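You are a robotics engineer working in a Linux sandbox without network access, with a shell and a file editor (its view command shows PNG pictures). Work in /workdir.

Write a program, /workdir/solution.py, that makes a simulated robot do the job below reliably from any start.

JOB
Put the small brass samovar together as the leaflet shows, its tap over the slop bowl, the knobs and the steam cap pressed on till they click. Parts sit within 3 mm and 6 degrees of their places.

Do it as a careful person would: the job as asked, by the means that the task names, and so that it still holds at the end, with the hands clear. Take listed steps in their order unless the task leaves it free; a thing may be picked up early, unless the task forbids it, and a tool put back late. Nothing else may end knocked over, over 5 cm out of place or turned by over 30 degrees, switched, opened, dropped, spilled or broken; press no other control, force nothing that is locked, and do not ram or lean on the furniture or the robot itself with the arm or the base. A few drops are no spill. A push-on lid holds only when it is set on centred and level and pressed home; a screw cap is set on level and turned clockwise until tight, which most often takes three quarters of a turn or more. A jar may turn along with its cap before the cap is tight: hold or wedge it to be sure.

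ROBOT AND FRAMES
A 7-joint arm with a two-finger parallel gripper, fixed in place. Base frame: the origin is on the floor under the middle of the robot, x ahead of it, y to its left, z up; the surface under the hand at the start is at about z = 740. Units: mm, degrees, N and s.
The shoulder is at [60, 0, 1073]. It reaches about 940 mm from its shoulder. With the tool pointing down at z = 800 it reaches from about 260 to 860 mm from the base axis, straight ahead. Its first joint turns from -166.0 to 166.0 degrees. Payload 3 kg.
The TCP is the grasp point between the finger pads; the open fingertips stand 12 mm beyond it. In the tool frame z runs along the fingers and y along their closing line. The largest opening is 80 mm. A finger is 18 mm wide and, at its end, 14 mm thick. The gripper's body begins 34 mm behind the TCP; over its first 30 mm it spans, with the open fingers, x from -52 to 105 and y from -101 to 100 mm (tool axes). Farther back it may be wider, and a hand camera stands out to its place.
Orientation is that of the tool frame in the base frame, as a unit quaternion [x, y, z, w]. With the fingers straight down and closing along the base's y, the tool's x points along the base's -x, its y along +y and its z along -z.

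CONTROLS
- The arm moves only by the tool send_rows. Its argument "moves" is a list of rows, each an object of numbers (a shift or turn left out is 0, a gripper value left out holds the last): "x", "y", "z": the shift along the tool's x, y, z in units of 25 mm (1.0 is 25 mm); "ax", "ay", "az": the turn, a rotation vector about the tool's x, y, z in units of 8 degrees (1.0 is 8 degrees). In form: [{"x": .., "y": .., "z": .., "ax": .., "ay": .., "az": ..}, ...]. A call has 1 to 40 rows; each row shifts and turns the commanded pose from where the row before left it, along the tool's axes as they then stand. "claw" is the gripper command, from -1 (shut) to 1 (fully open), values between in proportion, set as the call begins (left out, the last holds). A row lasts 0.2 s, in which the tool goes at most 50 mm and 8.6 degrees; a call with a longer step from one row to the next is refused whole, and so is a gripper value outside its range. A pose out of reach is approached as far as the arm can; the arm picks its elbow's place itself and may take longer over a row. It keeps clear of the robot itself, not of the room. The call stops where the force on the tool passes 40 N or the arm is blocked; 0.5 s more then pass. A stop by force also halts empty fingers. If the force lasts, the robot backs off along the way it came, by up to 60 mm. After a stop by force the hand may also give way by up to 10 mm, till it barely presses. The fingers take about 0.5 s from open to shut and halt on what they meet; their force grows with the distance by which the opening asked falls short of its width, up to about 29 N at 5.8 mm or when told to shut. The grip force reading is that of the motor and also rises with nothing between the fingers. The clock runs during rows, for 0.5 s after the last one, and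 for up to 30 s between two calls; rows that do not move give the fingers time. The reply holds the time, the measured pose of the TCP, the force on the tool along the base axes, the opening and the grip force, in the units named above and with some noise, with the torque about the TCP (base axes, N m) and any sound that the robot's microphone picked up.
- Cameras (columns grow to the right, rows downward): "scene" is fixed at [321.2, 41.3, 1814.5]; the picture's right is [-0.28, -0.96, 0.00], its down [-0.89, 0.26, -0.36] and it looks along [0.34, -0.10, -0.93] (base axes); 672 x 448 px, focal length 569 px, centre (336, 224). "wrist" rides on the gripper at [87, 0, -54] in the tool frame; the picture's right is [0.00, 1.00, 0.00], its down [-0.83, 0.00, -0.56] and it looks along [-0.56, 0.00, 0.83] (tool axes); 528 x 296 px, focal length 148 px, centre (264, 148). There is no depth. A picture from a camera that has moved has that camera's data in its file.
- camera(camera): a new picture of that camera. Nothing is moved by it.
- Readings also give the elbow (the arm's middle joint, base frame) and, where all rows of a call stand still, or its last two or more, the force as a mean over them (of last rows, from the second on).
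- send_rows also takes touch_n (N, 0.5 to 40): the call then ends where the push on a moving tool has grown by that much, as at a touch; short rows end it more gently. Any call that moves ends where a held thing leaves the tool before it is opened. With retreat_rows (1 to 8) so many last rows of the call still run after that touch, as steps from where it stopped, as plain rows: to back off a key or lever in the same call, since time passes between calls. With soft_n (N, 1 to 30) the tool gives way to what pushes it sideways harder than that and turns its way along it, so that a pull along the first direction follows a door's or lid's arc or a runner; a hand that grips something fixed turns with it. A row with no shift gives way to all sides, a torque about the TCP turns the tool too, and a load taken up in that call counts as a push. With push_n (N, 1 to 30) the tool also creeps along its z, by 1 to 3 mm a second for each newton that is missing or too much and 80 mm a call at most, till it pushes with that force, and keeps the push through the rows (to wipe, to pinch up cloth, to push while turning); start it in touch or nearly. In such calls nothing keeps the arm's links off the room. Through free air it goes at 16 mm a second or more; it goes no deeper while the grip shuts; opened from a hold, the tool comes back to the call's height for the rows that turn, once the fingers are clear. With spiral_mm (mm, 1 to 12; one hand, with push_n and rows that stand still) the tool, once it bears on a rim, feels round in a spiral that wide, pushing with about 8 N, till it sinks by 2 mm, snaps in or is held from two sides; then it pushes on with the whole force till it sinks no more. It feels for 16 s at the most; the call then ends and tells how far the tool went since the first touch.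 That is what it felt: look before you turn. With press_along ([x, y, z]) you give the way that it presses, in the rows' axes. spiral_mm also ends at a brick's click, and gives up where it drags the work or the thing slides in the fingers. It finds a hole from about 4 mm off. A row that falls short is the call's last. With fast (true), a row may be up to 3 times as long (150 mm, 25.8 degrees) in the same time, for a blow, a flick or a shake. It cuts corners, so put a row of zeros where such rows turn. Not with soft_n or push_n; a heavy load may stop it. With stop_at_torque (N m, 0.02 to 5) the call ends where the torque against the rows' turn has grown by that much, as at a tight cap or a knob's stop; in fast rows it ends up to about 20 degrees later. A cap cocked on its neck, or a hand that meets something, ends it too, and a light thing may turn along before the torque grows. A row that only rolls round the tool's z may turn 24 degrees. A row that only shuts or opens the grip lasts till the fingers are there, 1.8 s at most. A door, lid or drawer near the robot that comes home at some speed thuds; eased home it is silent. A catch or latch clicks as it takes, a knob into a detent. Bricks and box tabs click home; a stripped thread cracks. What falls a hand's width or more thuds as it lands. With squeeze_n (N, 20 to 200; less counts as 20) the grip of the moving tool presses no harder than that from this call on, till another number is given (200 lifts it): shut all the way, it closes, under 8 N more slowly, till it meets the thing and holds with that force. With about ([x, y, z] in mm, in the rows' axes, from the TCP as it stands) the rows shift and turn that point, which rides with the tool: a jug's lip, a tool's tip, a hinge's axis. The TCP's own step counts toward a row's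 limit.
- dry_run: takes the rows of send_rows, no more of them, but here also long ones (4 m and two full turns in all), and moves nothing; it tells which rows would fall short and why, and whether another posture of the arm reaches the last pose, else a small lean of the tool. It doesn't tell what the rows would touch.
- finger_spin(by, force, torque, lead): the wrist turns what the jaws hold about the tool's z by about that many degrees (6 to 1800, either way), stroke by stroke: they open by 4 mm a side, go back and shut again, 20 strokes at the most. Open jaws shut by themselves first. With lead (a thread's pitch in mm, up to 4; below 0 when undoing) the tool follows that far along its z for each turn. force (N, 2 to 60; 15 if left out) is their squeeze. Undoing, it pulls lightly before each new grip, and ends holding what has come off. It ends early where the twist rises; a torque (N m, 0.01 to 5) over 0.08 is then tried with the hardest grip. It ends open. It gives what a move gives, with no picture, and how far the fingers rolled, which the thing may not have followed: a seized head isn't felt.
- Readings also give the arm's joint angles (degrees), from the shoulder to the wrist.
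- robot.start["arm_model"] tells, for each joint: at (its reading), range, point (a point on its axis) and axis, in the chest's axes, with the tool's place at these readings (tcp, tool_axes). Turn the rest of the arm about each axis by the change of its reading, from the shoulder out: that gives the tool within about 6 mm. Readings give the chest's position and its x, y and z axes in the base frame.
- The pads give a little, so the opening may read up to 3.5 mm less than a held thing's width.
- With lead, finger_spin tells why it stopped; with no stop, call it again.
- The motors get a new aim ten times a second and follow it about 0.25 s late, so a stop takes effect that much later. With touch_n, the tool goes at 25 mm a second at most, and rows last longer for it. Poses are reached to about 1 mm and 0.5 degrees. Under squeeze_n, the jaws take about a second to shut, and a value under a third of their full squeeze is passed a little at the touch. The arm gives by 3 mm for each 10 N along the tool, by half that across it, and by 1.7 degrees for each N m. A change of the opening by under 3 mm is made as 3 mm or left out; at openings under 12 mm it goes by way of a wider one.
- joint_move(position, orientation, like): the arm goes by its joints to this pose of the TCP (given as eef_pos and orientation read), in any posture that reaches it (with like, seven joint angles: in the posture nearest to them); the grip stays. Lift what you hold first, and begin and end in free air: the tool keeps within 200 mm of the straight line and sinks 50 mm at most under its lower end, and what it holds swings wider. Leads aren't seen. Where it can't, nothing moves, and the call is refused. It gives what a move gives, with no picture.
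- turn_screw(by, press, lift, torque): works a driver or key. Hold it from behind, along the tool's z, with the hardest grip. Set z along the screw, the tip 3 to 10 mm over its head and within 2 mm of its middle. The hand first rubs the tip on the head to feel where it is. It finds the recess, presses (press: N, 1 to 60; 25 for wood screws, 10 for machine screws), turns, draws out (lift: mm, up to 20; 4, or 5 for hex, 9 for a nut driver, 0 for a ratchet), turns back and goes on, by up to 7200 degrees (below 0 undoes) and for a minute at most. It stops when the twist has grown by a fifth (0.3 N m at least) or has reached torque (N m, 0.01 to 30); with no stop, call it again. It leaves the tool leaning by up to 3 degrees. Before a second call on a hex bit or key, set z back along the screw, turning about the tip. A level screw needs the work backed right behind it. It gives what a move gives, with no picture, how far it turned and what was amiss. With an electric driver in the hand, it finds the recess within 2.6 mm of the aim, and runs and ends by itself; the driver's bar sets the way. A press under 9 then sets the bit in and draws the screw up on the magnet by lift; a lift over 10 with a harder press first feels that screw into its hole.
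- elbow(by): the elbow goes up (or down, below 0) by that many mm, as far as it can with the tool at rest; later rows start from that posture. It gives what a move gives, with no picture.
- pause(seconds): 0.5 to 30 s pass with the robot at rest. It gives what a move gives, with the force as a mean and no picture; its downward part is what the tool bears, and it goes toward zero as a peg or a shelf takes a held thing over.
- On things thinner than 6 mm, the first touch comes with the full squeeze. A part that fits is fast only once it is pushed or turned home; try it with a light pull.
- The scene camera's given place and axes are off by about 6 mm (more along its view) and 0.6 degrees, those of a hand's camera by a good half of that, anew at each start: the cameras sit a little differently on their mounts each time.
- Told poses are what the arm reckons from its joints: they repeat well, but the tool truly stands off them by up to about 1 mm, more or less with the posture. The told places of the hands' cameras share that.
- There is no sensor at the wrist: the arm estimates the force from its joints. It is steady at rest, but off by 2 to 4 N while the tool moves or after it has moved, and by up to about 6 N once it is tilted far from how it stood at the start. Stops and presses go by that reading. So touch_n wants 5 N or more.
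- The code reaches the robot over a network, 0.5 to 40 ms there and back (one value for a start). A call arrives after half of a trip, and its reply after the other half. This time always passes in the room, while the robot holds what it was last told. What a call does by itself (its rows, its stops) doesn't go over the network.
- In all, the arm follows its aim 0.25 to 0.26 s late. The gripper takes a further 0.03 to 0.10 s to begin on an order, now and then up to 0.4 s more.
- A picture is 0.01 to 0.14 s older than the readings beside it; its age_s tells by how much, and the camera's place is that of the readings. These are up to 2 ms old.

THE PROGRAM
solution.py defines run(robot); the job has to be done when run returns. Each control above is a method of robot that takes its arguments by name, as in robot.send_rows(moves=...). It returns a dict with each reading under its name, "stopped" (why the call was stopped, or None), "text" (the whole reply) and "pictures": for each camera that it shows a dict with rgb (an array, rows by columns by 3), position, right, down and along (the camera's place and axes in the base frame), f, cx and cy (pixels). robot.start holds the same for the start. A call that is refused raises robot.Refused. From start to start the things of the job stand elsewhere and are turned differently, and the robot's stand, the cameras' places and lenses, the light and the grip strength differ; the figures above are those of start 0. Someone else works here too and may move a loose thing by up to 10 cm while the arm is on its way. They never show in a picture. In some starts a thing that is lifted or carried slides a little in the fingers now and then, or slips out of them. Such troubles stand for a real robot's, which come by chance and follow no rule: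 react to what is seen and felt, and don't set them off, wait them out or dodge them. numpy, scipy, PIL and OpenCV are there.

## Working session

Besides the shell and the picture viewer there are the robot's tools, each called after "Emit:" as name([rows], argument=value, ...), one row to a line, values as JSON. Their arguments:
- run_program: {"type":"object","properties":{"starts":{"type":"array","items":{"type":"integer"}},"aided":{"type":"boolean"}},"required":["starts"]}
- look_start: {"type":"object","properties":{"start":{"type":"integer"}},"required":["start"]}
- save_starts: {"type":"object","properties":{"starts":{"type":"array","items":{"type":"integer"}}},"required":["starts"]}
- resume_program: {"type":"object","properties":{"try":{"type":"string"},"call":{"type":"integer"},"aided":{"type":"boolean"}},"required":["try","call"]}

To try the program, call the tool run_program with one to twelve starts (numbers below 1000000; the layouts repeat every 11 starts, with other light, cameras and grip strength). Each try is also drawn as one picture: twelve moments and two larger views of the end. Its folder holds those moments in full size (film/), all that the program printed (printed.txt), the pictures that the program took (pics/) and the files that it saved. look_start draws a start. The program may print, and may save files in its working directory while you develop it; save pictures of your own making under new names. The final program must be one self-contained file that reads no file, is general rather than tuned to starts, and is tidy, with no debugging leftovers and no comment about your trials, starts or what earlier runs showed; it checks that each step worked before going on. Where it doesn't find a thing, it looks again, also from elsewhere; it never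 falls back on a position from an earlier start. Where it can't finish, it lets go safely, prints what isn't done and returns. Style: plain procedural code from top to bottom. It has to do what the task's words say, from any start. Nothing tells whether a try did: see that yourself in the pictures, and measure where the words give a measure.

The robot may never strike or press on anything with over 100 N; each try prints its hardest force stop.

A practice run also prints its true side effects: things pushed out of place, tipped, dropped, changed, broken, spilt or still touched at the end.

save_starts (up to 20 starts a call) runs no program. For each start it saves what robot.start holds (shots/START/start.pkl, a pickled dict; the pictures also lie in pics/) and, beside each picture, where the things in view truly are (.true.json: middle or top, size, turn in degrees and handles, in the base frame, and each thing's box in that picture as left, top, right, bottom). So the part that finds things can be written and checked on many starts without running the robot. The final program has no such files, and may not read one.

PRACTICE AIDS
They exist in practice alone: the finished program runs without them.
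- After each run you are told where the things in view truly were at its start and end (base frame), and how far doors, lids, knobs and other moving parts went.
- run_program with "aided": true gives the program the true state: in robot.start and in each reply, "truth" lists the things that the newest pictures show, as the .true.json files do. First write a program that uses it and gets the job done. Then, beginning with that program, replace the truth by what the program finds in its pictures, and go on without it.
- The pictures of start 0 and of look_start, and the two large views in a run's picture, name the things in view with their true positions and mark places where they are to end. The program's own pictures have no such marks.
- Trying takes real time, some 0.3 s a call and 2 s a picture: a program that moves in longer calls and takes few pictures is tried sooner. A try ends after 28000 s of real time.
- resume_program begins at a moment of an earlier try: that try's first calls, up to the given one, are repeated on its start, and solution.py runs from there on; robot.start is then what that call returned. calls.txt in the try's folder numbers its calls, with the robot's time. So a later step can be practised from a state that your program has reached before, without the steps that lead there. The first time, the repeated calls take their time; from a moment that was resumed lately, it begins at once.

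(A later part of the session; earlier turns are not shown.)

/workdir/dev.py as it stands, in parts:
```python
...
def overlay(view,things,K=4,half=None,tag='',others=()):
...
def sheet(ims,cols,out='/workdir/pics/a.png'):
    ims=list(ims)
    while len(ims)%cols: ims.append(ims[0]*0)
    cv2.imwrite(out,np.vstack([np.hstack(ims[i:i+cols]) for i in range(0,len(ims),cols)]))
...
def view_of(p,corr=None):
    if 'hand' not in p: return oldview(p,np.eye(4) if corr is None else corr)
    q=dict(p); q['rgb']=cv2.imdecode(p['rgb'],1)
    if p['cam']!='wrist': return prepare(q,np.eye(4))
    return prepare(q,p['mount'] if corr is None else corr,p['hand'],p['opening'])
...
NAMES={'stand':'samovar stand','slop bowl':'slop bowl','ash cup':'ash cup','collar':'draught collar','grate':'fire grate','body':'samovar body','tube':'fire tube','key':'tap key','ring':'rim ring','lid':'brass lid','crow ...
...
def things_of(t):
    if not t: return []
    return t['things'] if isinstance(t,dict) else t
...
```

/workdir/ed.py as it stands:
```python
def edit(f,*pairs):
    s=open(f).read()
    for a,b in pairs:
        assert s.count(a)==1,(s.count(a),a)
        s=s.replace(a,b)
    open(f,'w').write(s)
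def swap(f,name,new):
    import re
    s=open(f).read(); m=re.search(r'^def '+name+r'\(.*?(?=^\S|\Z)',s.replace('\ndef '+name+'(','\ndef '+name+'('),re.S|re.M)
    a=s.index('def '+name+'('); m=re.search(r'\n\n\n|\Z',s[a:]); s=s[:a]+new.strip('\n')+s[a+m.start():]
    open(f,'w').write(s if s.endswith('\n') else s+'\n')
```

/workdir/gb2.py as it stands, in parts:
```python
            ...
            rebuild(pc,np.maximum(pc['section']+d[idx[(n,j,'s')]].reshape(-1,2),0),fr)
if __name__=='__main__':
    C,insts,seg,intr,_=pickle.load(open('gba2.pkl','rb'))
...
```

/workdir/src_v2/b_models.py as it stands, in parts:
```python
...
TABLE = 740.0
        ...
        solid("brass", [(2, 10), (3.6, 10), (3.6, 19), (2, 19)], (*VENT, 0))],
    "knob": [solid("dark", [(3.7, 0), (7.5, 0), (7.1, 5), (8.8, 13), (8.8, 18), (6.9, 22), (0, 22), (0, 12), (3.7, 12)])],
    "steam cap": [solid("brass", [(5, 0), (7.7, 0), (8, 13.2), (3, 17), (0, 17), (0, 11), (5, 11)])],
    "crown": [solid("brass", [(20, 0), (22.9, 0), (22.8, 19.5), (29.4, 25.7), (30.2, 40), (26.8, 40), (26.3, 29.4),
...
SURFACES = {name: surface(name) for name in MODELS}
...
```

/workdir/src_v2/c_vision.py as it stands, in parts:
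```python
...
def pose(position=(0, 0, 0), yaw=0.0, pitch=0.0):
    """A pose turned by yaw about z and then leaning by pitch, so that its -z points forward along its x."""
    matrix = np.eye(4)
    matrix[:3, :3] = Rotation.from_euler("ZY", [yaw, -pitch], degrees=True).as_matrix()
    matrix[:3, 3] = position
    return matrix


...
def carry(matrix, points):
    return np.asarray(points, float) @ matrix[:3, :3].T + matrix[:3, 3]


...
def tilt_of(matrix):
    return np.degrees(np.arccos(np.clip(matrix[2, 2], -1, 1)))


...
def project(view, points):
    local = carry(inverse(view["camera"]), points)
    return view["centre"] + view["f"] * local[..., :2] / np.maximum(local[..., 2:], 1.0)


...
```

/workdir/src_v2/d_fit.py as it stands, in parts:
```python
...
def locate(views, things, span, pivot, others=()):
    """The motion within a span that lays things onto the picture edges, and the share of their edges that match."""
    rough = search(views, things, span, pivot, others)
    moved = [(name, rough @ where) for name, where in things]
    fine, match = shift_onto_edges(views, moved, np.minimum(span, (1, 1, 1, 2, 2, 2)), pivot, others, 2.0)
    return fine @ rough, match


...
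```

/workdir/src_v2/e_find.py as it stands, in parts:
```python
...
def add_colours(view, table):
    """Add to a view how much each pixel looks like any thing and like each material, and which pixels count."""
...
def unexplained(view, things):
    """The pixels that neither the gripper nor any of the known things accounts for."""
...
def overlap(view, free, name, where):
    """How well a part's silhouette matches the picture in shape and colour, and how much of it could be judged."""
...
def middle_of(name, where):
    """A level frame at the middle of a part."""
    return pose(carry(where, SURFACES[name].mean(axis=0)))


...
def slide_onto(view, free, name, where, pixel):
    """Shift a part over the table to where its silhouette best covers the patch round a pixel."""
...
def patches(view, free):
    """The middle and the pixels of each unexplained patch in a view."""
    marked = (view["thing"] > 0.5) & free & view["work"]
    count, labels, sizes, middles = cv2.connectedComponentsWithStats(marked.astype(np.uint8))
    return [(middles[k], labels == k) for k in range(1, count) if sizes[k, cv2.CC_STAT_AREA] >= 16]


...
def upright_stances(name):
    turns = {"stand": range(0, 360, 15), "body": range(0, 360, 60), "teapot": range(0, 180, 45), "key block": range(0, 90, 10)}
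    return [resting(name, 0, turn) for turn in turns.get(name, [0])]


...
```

Emit:
run_program(starts=[1,2,3,5], aided=true)

```text
start 1: the program ran to its end; ended at 691 s after 368 calls; force stops 0; side effects: none; picture: runs/024_start1/film.png
truly, at the start (base frame, mm): samovar stand middle [792.0, 18.0, 753.0], turned -85.0 degrees; slop bowl middle [617.0, 101.0, 753.0], turned -71.0 degrees; ash cup middle [498.0, 184.0, 751.0], turned -65.0 degrees; draught collar middle [481.0, 264.0, 762.0], turned -114.0 degrees; fire grate middle [609.0, 349.0, 751.0], turned -123.0 degrees; samovar body middle [793.0, 219.0, 788.0], turned -87.0 degrees; fire tube middle [733.0, 405.0, 808.0], turned -71.0 degrees; tap key middle [505.0, -29.0, 772.0], turned -117.0 degrees; rim ring middle [838.0, -194.0, 748.0], turned -81.0 degrees; brass lid middle [845.0, -346.0, 753.0], turned -89.0 degrees; samovar crown middle [611.0, -96.0, 760.0], turned -69.0 degrees; flowered teapot middle [679.0, -257.0, 768.0], turned -104.0 degrees; leaf sieve middle [730.0, -368.0, 760.0], turned -87.0 degrees; china lid middle [496.0, -366.0, 754.0], turned -59.0 degrees; lid knob middle [495.0, -136.0, 751.0], turned -74.0 degrees; lid knob middle [601.0, -225.0, 751.0], turned -73.0 degrees
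truly, at the end (base frame, mm):

start 2: the program ran to its end; ended at 666 s after 344 calls; force stops 0; side effects: none; picture: runs/024_start2/film.png
truly, at the start (base frame, mm): samovar stand middle [771.0, -14.0, 753.0], turned -92.0 degrees; slop bowl middle [531.0, 25.0, 753.0], turned -62.0 degrees; ash cup middle [503.0, 168.0, 751.0], turned -87.0 degrees; draught collar middle [536.0, 309.0, 762.0], turned -99.0 degrees; fire grate middle [499.0, 399.0, 751.0], turned -126.0 degrees; samovar body middle [738.0, 225.0, 788.0], turned -87.0 degrees; fire tube middle [898.0, 268.0, 808.0], turned -101.0 degrees; tap key middle [591.0, -123.0, 772.0], turned -81.0 degrees; rim ring middle [831.0, -190.0, 748.0], turned -82.0 degrees; brass lid middle [801.0, -343.0, 753.0], turned -80.0 degrees; samovar crown middle [698.0, -146.0, 760.0], turned -89.0 degrees; flowered teapot middle [656.0, -285.0, 768.0], turned -91.0 degrees; leaf sieve middle [682.0, -390.0, 760.0], turned -81.0 degrees; china lid middle [497.0, -284.0, 754.0], turned -67.0 degrees; lid knob middle [497.0, -101.0, 751.0], turned -126.0 degrees; lid knob middle [534.0, -222.0, 751.0], turned -94.0 degrees
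truly, at the end (base frame, mm):

start 3: the program ran to its end; ended at 686 s after 354 calls; force stops 0; side effects: none; picture: runs/024_start3/film.png
truly, at the start (base frame, mm): samovar stand middle [751.0, 9.0, 753.0], turned -87.0 degrees; slop bowl middle [570.0, 50.0, 753.0], turned -83.0 degrees; ash cup middle [670.0, 196.0, 751.0], turned -93.0 degrees; draught collar middle [511.0, 278.0, 762.0], turned -102.0 degrees; fire grate middle [641.0, 348.0, 751.0], turned -67.0 degrees; samovar body middle [817.0, 228.0, 788.0], turned -98.0 degrees; fire tube middle [697.0, 420.0, 808.0], turned -101.0 degrees; tap key middle [568.0, -79.0, 772.0], turned -112.0 degrees; rim ring middle [845.0, -158.0, 748.0], turned -100.0 degrees; brass lid middle [839.0, -352.0, 753.0], turned -105.0 degrees; samovar crown middle [705.0, -131.0, 760.0], turned -88.0 degrees; flowered teapot middle [698.0, -272.0, 768.0], turned -100.0 degrees; leaf sieve middle [703.0, -416.0, 760.0], turned -119.0 degrees; china lid middle [475.0, -342.0, 754.0], turned -63.0 degrees; lid knob middle [554.0, -140.0, 751.0], turned -95.0 degrees; lid knob middle [573.0, -287.0, 751.0], turned -75.0 degrees
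truly, at the end (base frame, mm): samovar stand middle [751.0, 9.0, 753.0], turned -87.0 degrees; slop bowl middle [452.0, -44.0, 753.0], turned -73.0 degrees; ash cup middle [603.0, 151.0, 751.0], turned -61.0 degrees; draught collar middle [517.0, 345.0, 762.0], turned -54.0 degrees; fire grate middle [743.0, 440.0, 751.0], turned -29.0 degrees; samovar body middle [817.0, 228.0, 788.0], turned -98.0 degrees; fire tube middle [427.0, 126.0, 759.0], turned -52.0 degrees; rim ring middle [845.0, -158.0, 748.0], turned -100.0 degrees; brass lid middle [839.0, -352.0, 753.0], turned -105.0 degrees; samovar crown middle [716.0, 180.0, 760.0], turned -134.0 degrees; flowered teapot middle [558.0, -264.0, 774.0], turned -131.0 degrees; leaf sieve middle [661.0, -407.0, 760.0], turned -173.0 degrees; china lid middle [660.0, -232.0, 754.0], turned -103.0 degrees; lid knob middle [587.0, -168.0, 749.0], turned 36.0 degrees; lid knob middle [458.0, -429.0, 749.0], turned -40.0 degrees; steam cap middle [378.0, 199.0, 748.0], turned 131.0 degrees

start 5: the program ran to its end; ended at 706 s after 361 calls; force stops 0; side effects: none; picture: runs/024_start5/film.png
truly, at the start (base frame, mm): samovar stand middle [693.0, 6.0, 753.0], turned -92.0 degrees; slop bowl middle [527.0, 55.0, 753.0], turned -68.0 degrees; ash cup middle [611.0, 184.0, 751.0], turned -119.0 degrees; draught collar middle [486.0, 268.0, 762.0], turned -78.0 degrees; fire grate middle [637.0, 361.0, 751.0], turned -92.0 degrees; samovar body middle [759.0, 207.0, 788.0], turned -110.0 degrees; fire tube middle [750.0, 437.0, 808.0], turned -88.0 degrees; tap key middle [513.0, -41.0, 772.0], turned -84.0 degrees; rim ring middle [825.0, -171.0, 748.0], turned -104.0 degrees; brass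 lid middle [856.0, -336.0, 753.0], turned -98.0 degrees; samovar crown middle [644.0, -133.0, 760.0], turned -92.0 degrees; flowered teapot middle [649.0, -249.0, 768.0], turned -88.0 degrees; leaf sieve middle [709.0, -427.0, 760.0], turned -121.0 degrees; china lid middle [461.0, -360.0, 754.0], turned -64.0 degrees; lid knob middle [543.0, -229.0, 751.0], turned -88.0 degrees; lid knob middle [479.0, -174.0, 751.0], turned -106.0 degrees
truly, at the end (base frame, mm):
```

```bash
cd /workdir; cat > t20.py <<'E'
from dev import *
ims=[]
for s in (1,2,3,5):
    L=pickle.load(open(f'runs/024_start{s}/log.pkl','rb'))
    cl=[p for p in L if p['tag'].startswith('close')]
    row=[]
    for p in cl[1::3]:
        n=p['tag'][6:]; v=view_of(p)
        ts=[t for t in things_of(p['truth']) if t['name']==NAMES.get(n,'lid knob')]
        t=min(ts,key=lambda t:np.linalg.norm(np.array(t['centre'][:2])-p['spot'])) if ts else None
        d=np.linalg.norm(np.array(t['centre'][:2])-p['spot']) if t else -1
        px=project(v,(*p['spot'],752)); h=70 if n in('tube','teapot','collar','crown','slop bowl') else 45
        im=cv2.resize(cv2.getRectSubPix((255*np.clip(v['rgb'][:,:,::-1],0,1)**.7).astype(np.uint8),(2*h,2*h),tuple(map(float,px))),(140,140),interpolation=cv2.INTER_CUBIC)[::-1,::-1].copy()
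        cv2.putText(im,f"{n[:7]} t{t and t['tilt']} d{d:.0f}",(2,12),0,.4,(0,255,255),1); row.append(im)
    ims+=row+[row[0]*0]*(13-len(row))
sheet(ims,13)
E
python3 t20.py
```

```text
(no output)
```

View /workdir/pics/a.png

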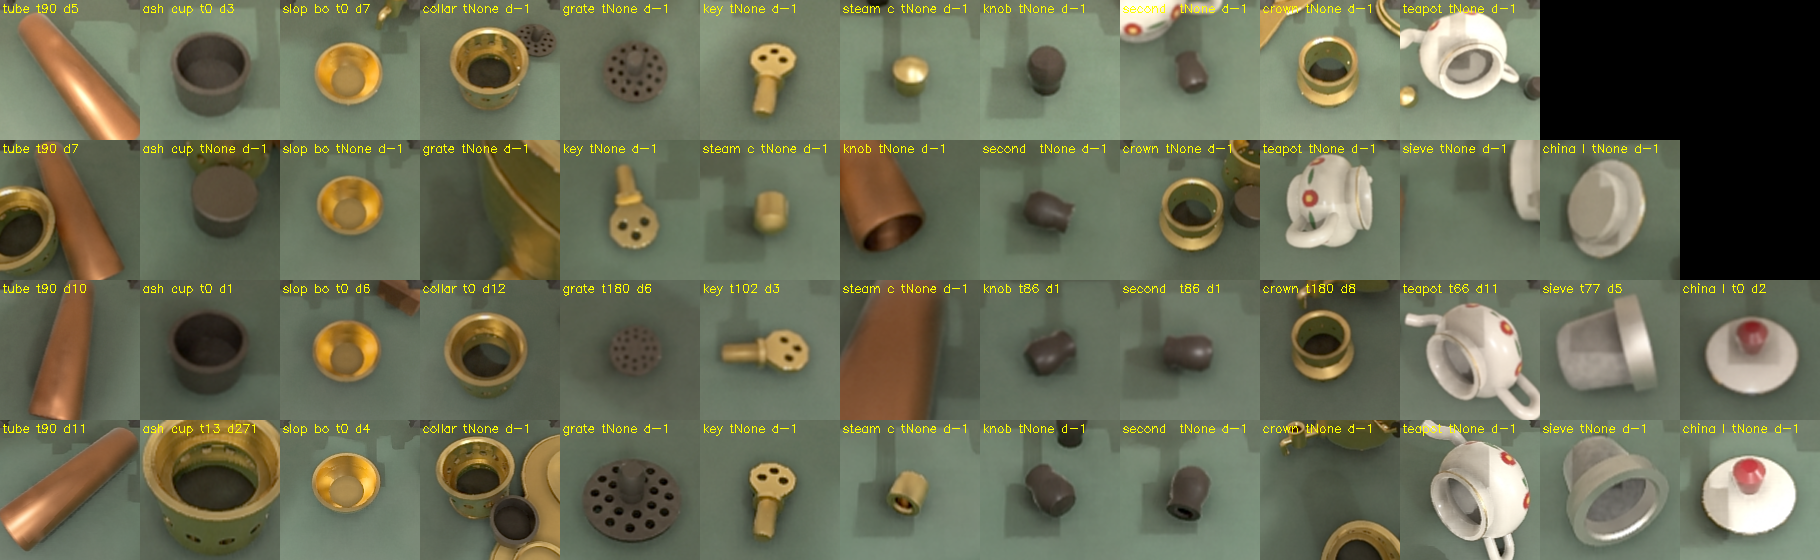

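```bash
cd /workdir && cat tune.py; cat > t21.py <<'E'
from dev import *
ims=[]
for s,n in ((2,'second knob'),(3,'knob'),(5,'knob'),(5,'steam cap'),(2,'steam cap'),(3,'key'),(3,'sieve'),(2,'china lid')):
    L=pickle.load(open(f'runs/024_start{s}/log.pkl','rb'))
    for p in [p for p in L if p['tag']=='close '+n]:
        v=view_of(p); px=project(v,(*p['spot'],750)); h=22 if 'k' in n[-4:-3] or 'cap' in n else 42
        ims.append(cv2.resize(cv2.getRectSubPix((255*np.clip(v['rgb'][:,:,::-1],0,1)**.7).astype(np.uint8),(2*h,2*h),tuple(map(float,px))),(230,230),interpolation=cv2.INTER_CUBIC)[::-1,::-1].copy())
sheet(ims,6)
E
python3 t21.py; grep -h SPOT runs/024_start[15]/trace.txt | cut -c1-200 | head -16
```

```text
from dev import *
def tune(name,build,x0,insts,free,rounds=5,prior=1.0):
    """insts: [views, pose, others per view]; shared model params by Gauss-Newton with numeric model derivatives"""
    x=np.array(x0,float)
    for it in range(rounds):
        MODELS[name]=build(x); N=np.eye(len(x))/prior**2; R=-(x-x0)/prior**2; ms=[]
        for I in insts:
            MODELS[name]=build(x); V,T,O=I
            for k in range(2): T,m=refine(V,name,T,free,O[0] if len(V)==1 else [],reach=2.5) if not any(O) else refine2(V,name,T,free,O)
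            I[1]=T; ms.append(m); A=[];B=[];Wt=[]
            for v,o in zip(V,O):
                MODELS[name]=build(x); Pp,t,_=visible_edges(v,name,T,o)
                if len(Pp)<8: continue
                sh,w,sl=edge_equations(v,T,Pp,t,2.0); rows=motion_slopes(sl,carry(T,Pp),T)*free; px,nm=pixels_and_normals(v,T,Pp,t); J=[]
                eye=carry(inverse(T),v['camera'][:3,3]); sp=1.5*np.linalg.norm(eye)/v['f']
                base=[solid_edges(pc,eye,sp)[0] for pc in MODELS[name]]; B0=np.vstack(base)
                from scipy.spatial import cKDTree
                for j in range(len(x)):
                    y=x.copy(); y[j]+=.02; Q=np.vstack([solid_edges(pc,eye,sp)[0] for pc in build(y)])
                    d,idx=cKDTree(Q).query(Pp); dp=((project(v,carry(T,Q[idx]))-px)*nm).sum(1)/.02; J.append(np.where(d<.06,dp,0))
                A.append(np.hstack([np.array(J).T,rows])); B.append(sh); Wt.append(w*.3)
            A=np.vstack(A);B=np.concatenate(B);Wt=np.concatenate(Wt); H=A.T@(A*Wt[:,None]); g=A.T@(B*Wt); n=len(x); H[n:,n:]+=np.eye(6)
            S=np.linalg.solve(H[n:,n:],H[n:,:n]); N+=H[:n,:n]-H[:n,n:]@S; R+=g[:n]-S.T@g[n:]
        x+=1.5*np.linalg.solve(N,R); print('%.3f'%np.mean(ms),x,flush=True)
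    MODELS[name]=build(x); return x
def refine2(V,name,T,free,O):
    free=np.array(free,float); T0=T; tot=np.zeros(6)
    seen=[(v,*visible_edges(v,name,T,o)[:2]) for v,o in zip(V,O)]; seen=[s for s in seen if len(s[1])>=8]
    for reach in np.geomspace(2.5,1.75,10):
        N=np.eye(6); R=-tot.copy(); ws=[]
        for v,Pp,t in seen:
            sh,w,sl=edge_equations(v,T,Pp,t,reach); rows=motion_slopes(sl,carry(T,Pp),T0)*free; N+=rows.T@(rows*w[:,None]); R+=rows.T@(sh*w); ws.append(w)
        tot+=1.5*np.linalg.solve(N,R); T=T0@twist(tot*free)
    return T,np.concatenate(ws).mean()
def held_world(L,i):
    """things as they were in picture i of a log (the held part where the hand has it)"""
    W=dict(L[i]['world']); p=L[i]
    if i+1<len(L):
        nxt=L[i+1]['world']; ch=[n for n in W if n in nxt and apart(W[n],nxt[n])>20 and n not in p['built']]
        for n in ch:
            if abs(p['opening']-GRIPS[n].width)<4.5 and 'pick_up' in L[i-1]['tag']: W[n]=p['hand']@inverse(L[i-1]['hand'])@W[n]
    return W
[30] SPOT tube [432.6 438.4] [{'name': 'fire tube', 'centre': [430.0, 434.0, 759.0], 'size': [38.0, 38.0, 137.0], 'yaw': 25.0, 'tilt': 90, 'foot_top_z': [739.0, 779.0]}]
[57] SPOT ash cup [464.3 129.2] [{'name': 'ash cup', 'centre': [462.0, 128.0, 751.0], 'size': [36.0, 36.0, 22.0], 'yaw': -77.0, 'tilt': 0, 'foot_top_z': [740.0, 762.0]}]
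[85] SPOT slop bowl [650.  194.4] [{'name': 'slop bowl', 'centre': [644.0, 190.0, 753.0], 'size': [58.0, 56.0, 27.0], 'yaw': -35.0, 'tilt': 0, 'foot_top_z': [740.0, 767.0]}]
[113] SPOT collar [539.7 331.1] [{'name': 'draught collar', 'centre': [456.0, 270.0, 902.0], 'size': [59.0, 59.0, 44.0], 'yaw': -89.0, 'tilt': 60, 'foot_top_z': [855.0, 948.0]}]
[141] SPOT grate [761.8 333.2] [{'name': 'fire grate', 'centre': [609.0, 349.0, 751.0], 'size': [49.0, 49.0, 23.0], 'yaw': -123.0, 'tilt': 0, 'foot_top_z': [740.0, 763.0]}]
[170] SPOT key [382.4 276.7] [{'name': 'tap key', 'centre': [505.0, -29.0, 772.0], 'size': [28.0, 18.0, 52.0], 'yaw': -117.0, 'tilt': 0, 'foot_top_z': [746.0, 798.0]}]
[199] SPOT steam cap [ 426.8 -163.8] [{'name': 'steam cap', 'centre': [480.0, -264.0, 749.0], 'size': [16.0, 16.0, 18.0], 'yaw': -107.0, 'tilt': 0, 'foot_top_z': [740.0, 757.0]}]
[227] SPOT knob [ 432.6 -282.2] [{'name': 'lid knob', 'centre': [495.0, -136.0, 751.0], 'size': [19.0, 19.0, 22.0], 'yaw': -74.0, 'tilt': 0, 'foot_top_z': [740.0, 762.0]}, {'name': 'lid knob', 'centre
[255] SPOT second knob [ 626.8 -296.2] [{'name': 'lid knob', 'centre': [495.0, -136.0, 751.0], 'size': [19.0, 19.0, 22.0], 'yaw': -74.0, 'tilt': 0, 'foot_top_z': [740.0, 762.0]}, {'name': 'lid knob', 
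[283] SPOT crown [ 713.4 -112.4] [{'name': 'samovar crown', 'centre': [611.0, -96.0, 760.0], 'size': [60.0, 60.0, 40.0], 'yaw': -69.0, 'tilt': 0, 'foot_top_z': [740.0, 780.0]}]
[311] SPOT teapot [ 450.6 -220.6] [{'name': 'flowered teapot', 'centre': [679.0, -257.0, 768.0], 'size': [122.0, 72.0, 56.0], 'yaw': -104.0, 'tilt': 0, 'foot_top_z': [740.0, 796.0]}]
[30] SPOT tube [364.2 363.3] [{'name': 'fire tube', 'centre': [374.0, 369.0, 759.0], 'size': [38.0, 38.0, 137.0], 'yaw': -58.0, 'tilt': 90, 'foot_top_z': [735.0, 783.0]}]
[56] SPOT ash cup [484.7 271.5] [{'name': 'ash cup', 'centre': [643.0, 51.0, 755.0], 'size': [36.0, 36.0, 22.0], 'yaw': 8.0, 'tilt': 13, 'foot_top_z': [739.0, 770.0]}]
[81] SPOT slop bowl [420.8  35.1] [{'name': 'slop bowl', 'centre': [421.0, 39.0, 753.0], 'size': [58.0, 56.0, 27.0], 'yaw': -140.0, 'tilt': 0, 'foot_top_z': [740.0, 767.0]}]
[108] SPOT collar [656.7  80.1] [{'name': 'draught collar', 'centre': [566.0, 173.0, 903.0], 'size': [59.0, 59.0, 44.0], 'yaw': -144.0, 'tilt': 60, 'foot_top_z': [859.0, 946.0]}]
[134] SPOT grate [596.1 380.2] [{'name': 'fire grate', 'centre': [637.0, 361.0, 751.0], 'size': [49.0, 49.0, 23.0], 'yaw': -92.0, 'tilt': 0, 'foot_top_z': [740.0, 763.0]}]
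```

View /workdir/pics/a.png

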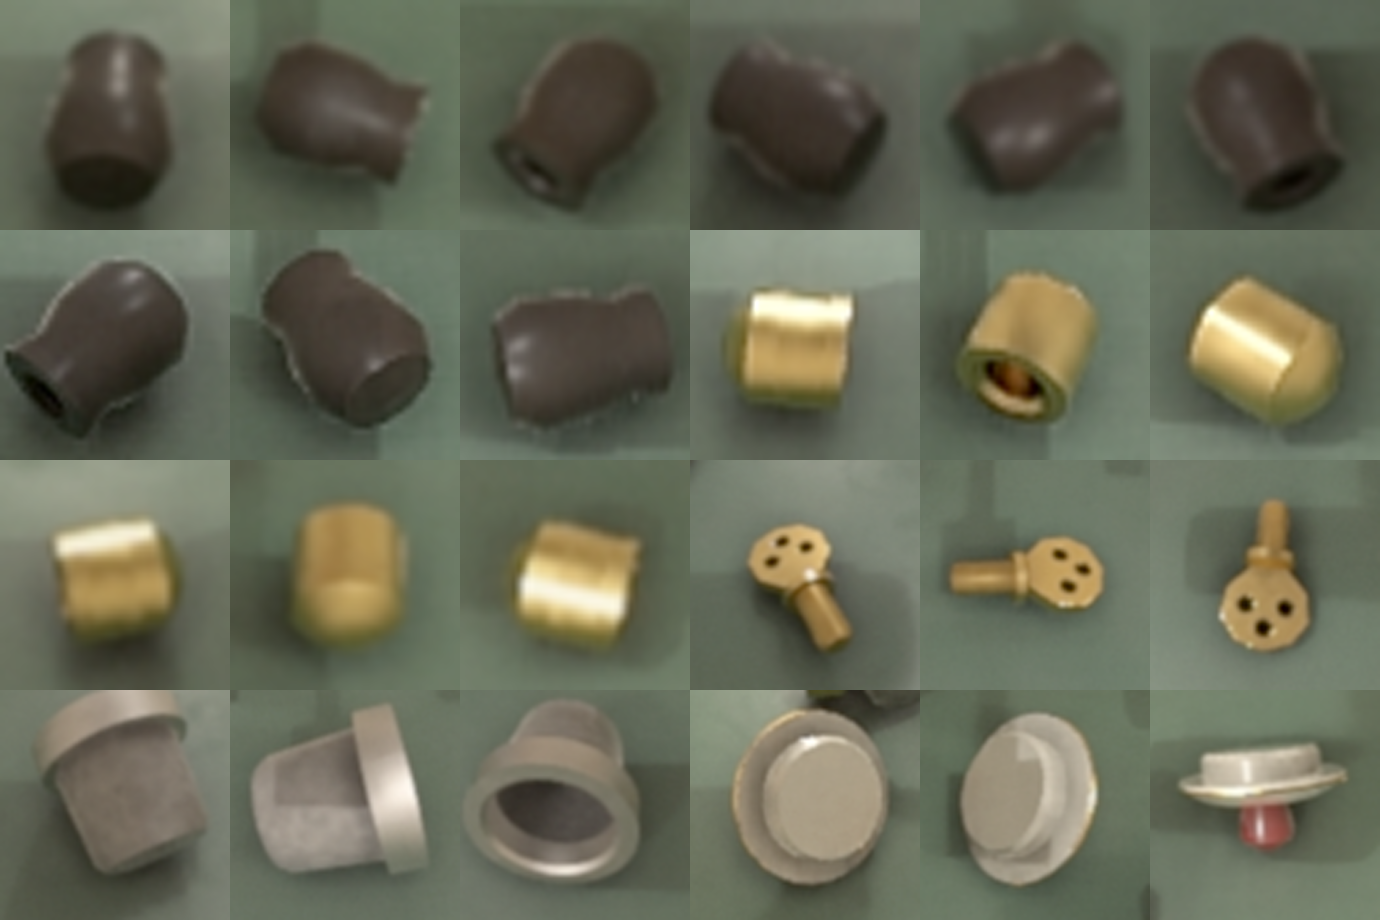

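```bash
cd /workdir && python3 - <<'E'
from ed import *
edit('src/b_models.py',
('''[(3.7, 0), (7.5, 0), (7.1, 5), (8.8, 13), (8.8, 18), (6.9, 22), (0, 22), (0, 12), (3.7, 12)])],''',
 '''[(3.7, 0), (7.8, 0), (7, 4.5), (8.9, 12), (8.7, 16), (6.5, 22), (0, 22), (0, 12), (3.7, 12)])],'''),
('''[(5, 0), (7.7, 0), (8, 13.2), (3, 17), (0, 17), (0, 11), (5, 11)]''','''[(5, 0), (7.8, 0), (7.8, 13.2), (4.5, 16.3), (0, 17.5), (0, 11), (5, 11)]'''))
E
cat > t22.py <<'E'
from dev import *
RESTS={"slop bowl":(70,180),"grate":(133,180),"key":(102,),"tube":(90,),"knob":(86,180),"second knob":(86,180),"crown":(80,180),"teapot":(66,180),"sieve":(77,180),"china lid":(130,180)}
def all_stances(name):
    out=upright_stances(name) if name!='key' else []
    for tilt in RESTS.get(name,(90,180)):
        for roll in (range(0,360,45) if name=='teapot' else (0,)):
            for turn in (range(0,360,20) if tilt<180 else (0,)):
                out.append(resting(name,tilt,turn,roll))
    return out
def resting(name,tilt,turn=0.,roll=0.):
    tilted=pose(yaw=turn,pitch=tilt)@pose(yaw=roll)
    return pose((0,0,TABLE-carry(tilted,SURFACES[name])[:,2].min()))@tilted
BAD={(2,'grate'),(2,'knob'),(2,'sieve'),(3,'steam cap'),(5,'ash cup'),(5,'crown')}
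def cases():
  for s in (1,2,3,5):
    L=pickle.load(open(f'runs/024_start{s}/log.pkl','rb'))
    for i,p in enumerate(L):
        if p['tag'].startswith('close') and not L[i-1]['tag'].startswith('close'):
            n=p['tag'][6:]
            if (s,n) in BAD: continue
            V=[view_of(q) for q in L[i-3:i+3]]
            for v in V: add_colours(v,p['tint'])
            done={q['tag'][6:] for q in L[:i+1] if q['tag'].startswith('close')}
            yield s,n,V,p['spot'],[(m,T) for m,T in p['world'].items() if m not in done]
def axis(T): return f'{T[:3,3].round(1)} t{tilt_of(T):.0f} d{np.degrees(np.arctan2(T[1,2],T[0,2])):.0f}'
if __name__=='__main__':
  res={}; ims=[]
  for s,n,V,spot,others in cases():
    if len(sys.argv)>1 and s not in map(int,sys.argv[1:]): continue
    t0=time.time(); V=V[3:]; frees=[unexplained(v,others) for v in V]
    v=V[1]; px=project(v,(*spot,752)); middle=min(patches(v,frees[1]),key=lambda q:np.linalg.norm(q[0]-px)/np.sqrt(q[1].sum()))[0]
    tried=[slide_onto(v,frees[1],n,st,middle) for st in all_stances(n)]
    sh=[np.mean([overlap(w,f,n,T)[0] for w,f in zip(V,frees)]) for T in tried]; t1=time.time()
    out=[]
    for j in np.argsort(sh)[::-1][:10]:
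        T=tried[j]; m,e=locate(V,[(n,T)],(4,4,0,0,0,12*(5<tilt_of(T)<175)),middle_of(n,T),others); T=m@T
        out.append((np.mean([overlap(w,f,n,T)[0] for w,f in zip(V,frees)]),e,T))
    out.sort(key=lambda o:-o[0]*np.sqrt(o[1])); b=out[0]; alt=[o for o in out if o[2][:3,2]@b[2][:3,2]<.7][:1]
    print(s,n,'%.1f %.1f'%(t1-t0,time.time()-t1),' | '.join(f'{o[0]:.2f} {o[1]:.2f} {axis(o[2])}' for o in [b]+alt),flush=True)
    res[s,n]=b[2]
  pickle.dump(res,open(f'res{"".join(sys.argv[1:])}.pkl','wb'))
E
export OMP_NUM_THREADS=1 OPENBLAS_NUM_THREADS=1; python3 t22.py 1 2 > o1.txt & python3 t22.py 3 5 > o2.txt; wait; cat o1.txt o2.txt | sed -E 's/ +/ /g'
```

```text
1 tube 0.3 3.3 0.78 0.28 [406.9 483.4 758.7] t90 d-65 | 0.78 0.26 [465. 359.2 758.7] t90 d115
1 ash cup 0.2 2.7 0.84 0.33 [462.2 128.3 740. ] t0 d0 | 0.83 0.25 [463.8 128.4 762. ] t180 d180
1 slop bowl 0.2 3.1 0.94 0.42 [643.5 190.1 740. ] t0 d0 | 0.75 0.19 [626. 196.6 758.8] t70 d-21
1 collar 0.2 4.1 0.79 0.22 [536. 327.1 784. ] t180 d180 | 0.79 0.22 [536.5 327.1 740. ] t0 d0
1 grate 0.2 2.0 0.96 0.42 [767.2 334.3 740. ] t0 d0 | 0.66 0.17 [760.3 330.3 760.5] t133 d26
1 key 0.1 2.0 0.84 0.34 [368.9 252.5 753.7] t102 d62 | 0.54 0.17 [406.7 253.6 753.7] t102 d121
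1 steam cap 0.1 1.9 0.86 0.40 [ 427. -163.7 740. ] t0 d0 | 0.82 0.25 [ 425.2 -156.4 747.8] t90 d-76
1 knob 0.1 2.1 0.83 0.39 [ 432.8 -280.2 740. ] t0 d0 | 0.77 0.18 [ 431.6 -279.9 762. ] t180 d180
1 second knob 0.1 1.2 0.85 0.37 [ 637.1 -292.7 748. ] t86 d-160 | 0.81 0.27 [ 617.1 -298.3 748. ] t86 d12
1 crown 0.2 4.1 0.79 0.28 [ 708.6 -111.7 780. ] t180 d180 | 0.72 0.11 [ 717.4 -127.4 764.5] t80 d129
1 teapot 2.2 4.2 0.78 0.14 [ 479.6 -210.1 763.3] t66 d-167 | 0.80 0.09 [ 439. -192.8 768.5] t66 d-68
2 tube 0.3 2.9 0.78 0.21 [569.5 238.2 758.7] t90 d79 | 0.78 0.20 [595.5 372.7 758.7] t90 d-100
2 ash cup 0.2 2.5 0.89 0.42 [506.1 269.8 762. ] t180 d180 | 0.87 0.22 [505.6 269.1 740. ] t0 d0
2 slop bowl 0.2 3.3 0.96 0.57 [484.3 25.2 740. ] t0 d0 | 0.75 0.19 [488.5 6.2 758.8] t70 d104
2 key 0.1 2.1 0.88 0.34 [578.5 109.6 753.7] t102 d-131 | 0.57 0.19 [590.3 73.2 753.7] t102 d167
2 steam cap 0.1 2.0 0.82 0.32 [ 487.1 -400. 747.8] t90 d163 | 0.76 0.28 [ 479.3 -397.8 740. ] t0 d0
2 second knob 0.1 2.6 0.88 0.40 [ 439.2 -181.2 748. ] t86 d76 | 0.82 0.27 [ 443.5 -160.5 748. ] t86 d-102
2 crown 0.2 4.3 0.76 0.28 [448. 281.8 780. ] t180 d180 | 0.72 0.12 [425.6 276.9 764.5] t80 d11
2 teapot 2.3 3.6 0.86 0.21 [ 638.2 -217.3 763.3] t66 d-95 | 0.81 0.10 [ 623.7 -265.2 763.3] t66 d60
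2 china lid 0.2 3.7 0.86 0.28 [ 508.1 -335.4 763.9] t130 d-73 | 0.62 0.11 [ 513.1 -337.2 763.9] t130 d-135
3 tube 0.3 3.3 0.83 0.32 [366.8 78.2 758.7] t90 d38 | 0.82 0.31 [473.9 162.2 758.7] t90 d-142
3 ash cup 0.2 2.7 0.90 0.39 [603.2 150.2 740. ] t0 d0 | 0.87 0.23 [604.1 151.9 762. ] t180 d180
3 slop bowl 0.2 3.3 0.94 0.42 [452.2 -45. 740. ] t0 d0 | 0.75 0.19 [440.2 -29.3 758.8] t70 d-54
3 collar 0.2 4.2 0.83 0.30 [517.8 344.6 740. ] t0 d0 | 0.79 0.21 [517.4 343.9 784. ] t180 d180
3 grate 0.1 3.8 0.94 0.36 [742.6 440.2 763. ] t180 d180 | 0.74 0.25 [742.8 440.2 760.5] t133 d-22
3 key 0.1 1.9 0.87 0.33 [ 432.5 -225.7 753.7] t102 d-87 | 0.58 0.17 [ 462.8 -238.1 753.7] t102 d-139
3 knob 0.1 2.4 0.84 0.32 [ 594.9 -176.9 748. ] t86 d135 | 0.83 0.26 [ 579.8 -162. 748. ] t86 d-40
3 second knob 0.1 2.7 0.87 0.38 [ 463.3 -420.1 748. ] t86 d-118 | 0.85 0.28 [ 453.7 -438.9 748. ] t86 d64
3 crown 0.2 4.4 0.75 0.24 [715.3 178.6 780. ] t180 d180 | 0.75 0.11 [704.4 191.7 764.5] t80 d-53
3 teapot 2.5 4.0 0.92 0.23 [ 577. -281.6 763.3] t66 d139 | 0.79 0.09 [ 549.5 -240.8 763.3] t66 d-71
3 sieve 0.2 3.6 0.87 0.30 [ 659.1 -388.8 755.8] t77 d-87 | 0.74 0.10 [ 663.1 -410.4 780. ] t180 d180
3 china lid 0.2 3.2 0.93 0.48 [ 660.3 -232.5 740. ] t0 d0 | 0.63 0.10 [ 645.7 -228.3 763.9] t130 d-28
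5 tube 0.3 3.4 0.89 0.28 [312.1 331.9 758.7] t90 d31 | 0.88 0.28 [429. 403. 758.7] t90 d-149
5 slop bowl 0.2 3.4 0.95 0.35 [421.8 39.1 740. ] t0 d0 | 0.77 0.19 [407.6 52. 758.8] t70 d-43
5 collar 0.3 5.3 0.80 0.15 [648.8 64.4 770.2] t90 d77 | 0.77 0.16 [629.1 99. 770.2] t90 d-19
5 grate 0.2 2.8 0.95 0.27 [598.6 381.7 740. ] t0 d0 | 0.55 0.10 [590.1 374.4 760.5] t133 d5
5 key 0.2 2.2 0.87 0.28 [521.1 145.9 753.7] t102 d42 | 0.55 0.18 [512.6 180.5 753.7] t102 d-17
5 steam cap 0.1 2.3 0.82 0.39 [ 518.5 -329.4 747.8] t90 d-30 | 0.77 0.28 [ 529.7 -336.2 747.8] t90 d149
5 knob 0.1 2.8 0.84 0.36 [ 441.9 -160.1 748. ] t86 d-142 | 0.82 0.24 [ 424.3 -172.1 748. ] t86 d38
5 second knob 0.1 2.6 0.83 0.34 [ 461.6 -220.9 748. ] t86 d-15 | 0.82 0.24 [ 482.9 -223.8 748. ] t86 d175
5 teapot 2.3 3.0 0.82 0.20 [ 578.2 -214.5 763.3] t66 d146 | 0.81 0.11 [ 544.4 -178.1 763.3] t66 d-60
5 sieve 0.2 3.3 0.81 0.27 [ 670.4 -383.6 755.8] t77 d-160 | 0.72 0.12 [ 649.2 -390. 780. ] t180 d180
5 china lid 0.2 3.0 0.91 0.30 [ 384.2 -369.6 740. ] t0 d0 | 0.61 0.09 [ 372.2 -359.1 763.9] t130 d-40
```

```bash
cd /workdir && cat > t23.py <<'E'
from t22 import *
res={**pickle.load(open('res12.pkl','rb')),**pickle.load(open('res35.pkl','rb'))}
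want=[(1,'collar'),(3,'collar'),(5,'collar'),(1,'crown'),(1,'teapot'),(3,'teapot'),(3,'sieve'),(2,'china lid')]
ims=[]
for s,n,V,spot,others in cases():
    if (s,n) in want:
        for v in V[3:]: ims.append(overlay(v,[(n,res[s,n])],3,140,f'{s} {n}'))
sheet(ims,6)
E
python3 t23.py
```

```text
(no output)
```

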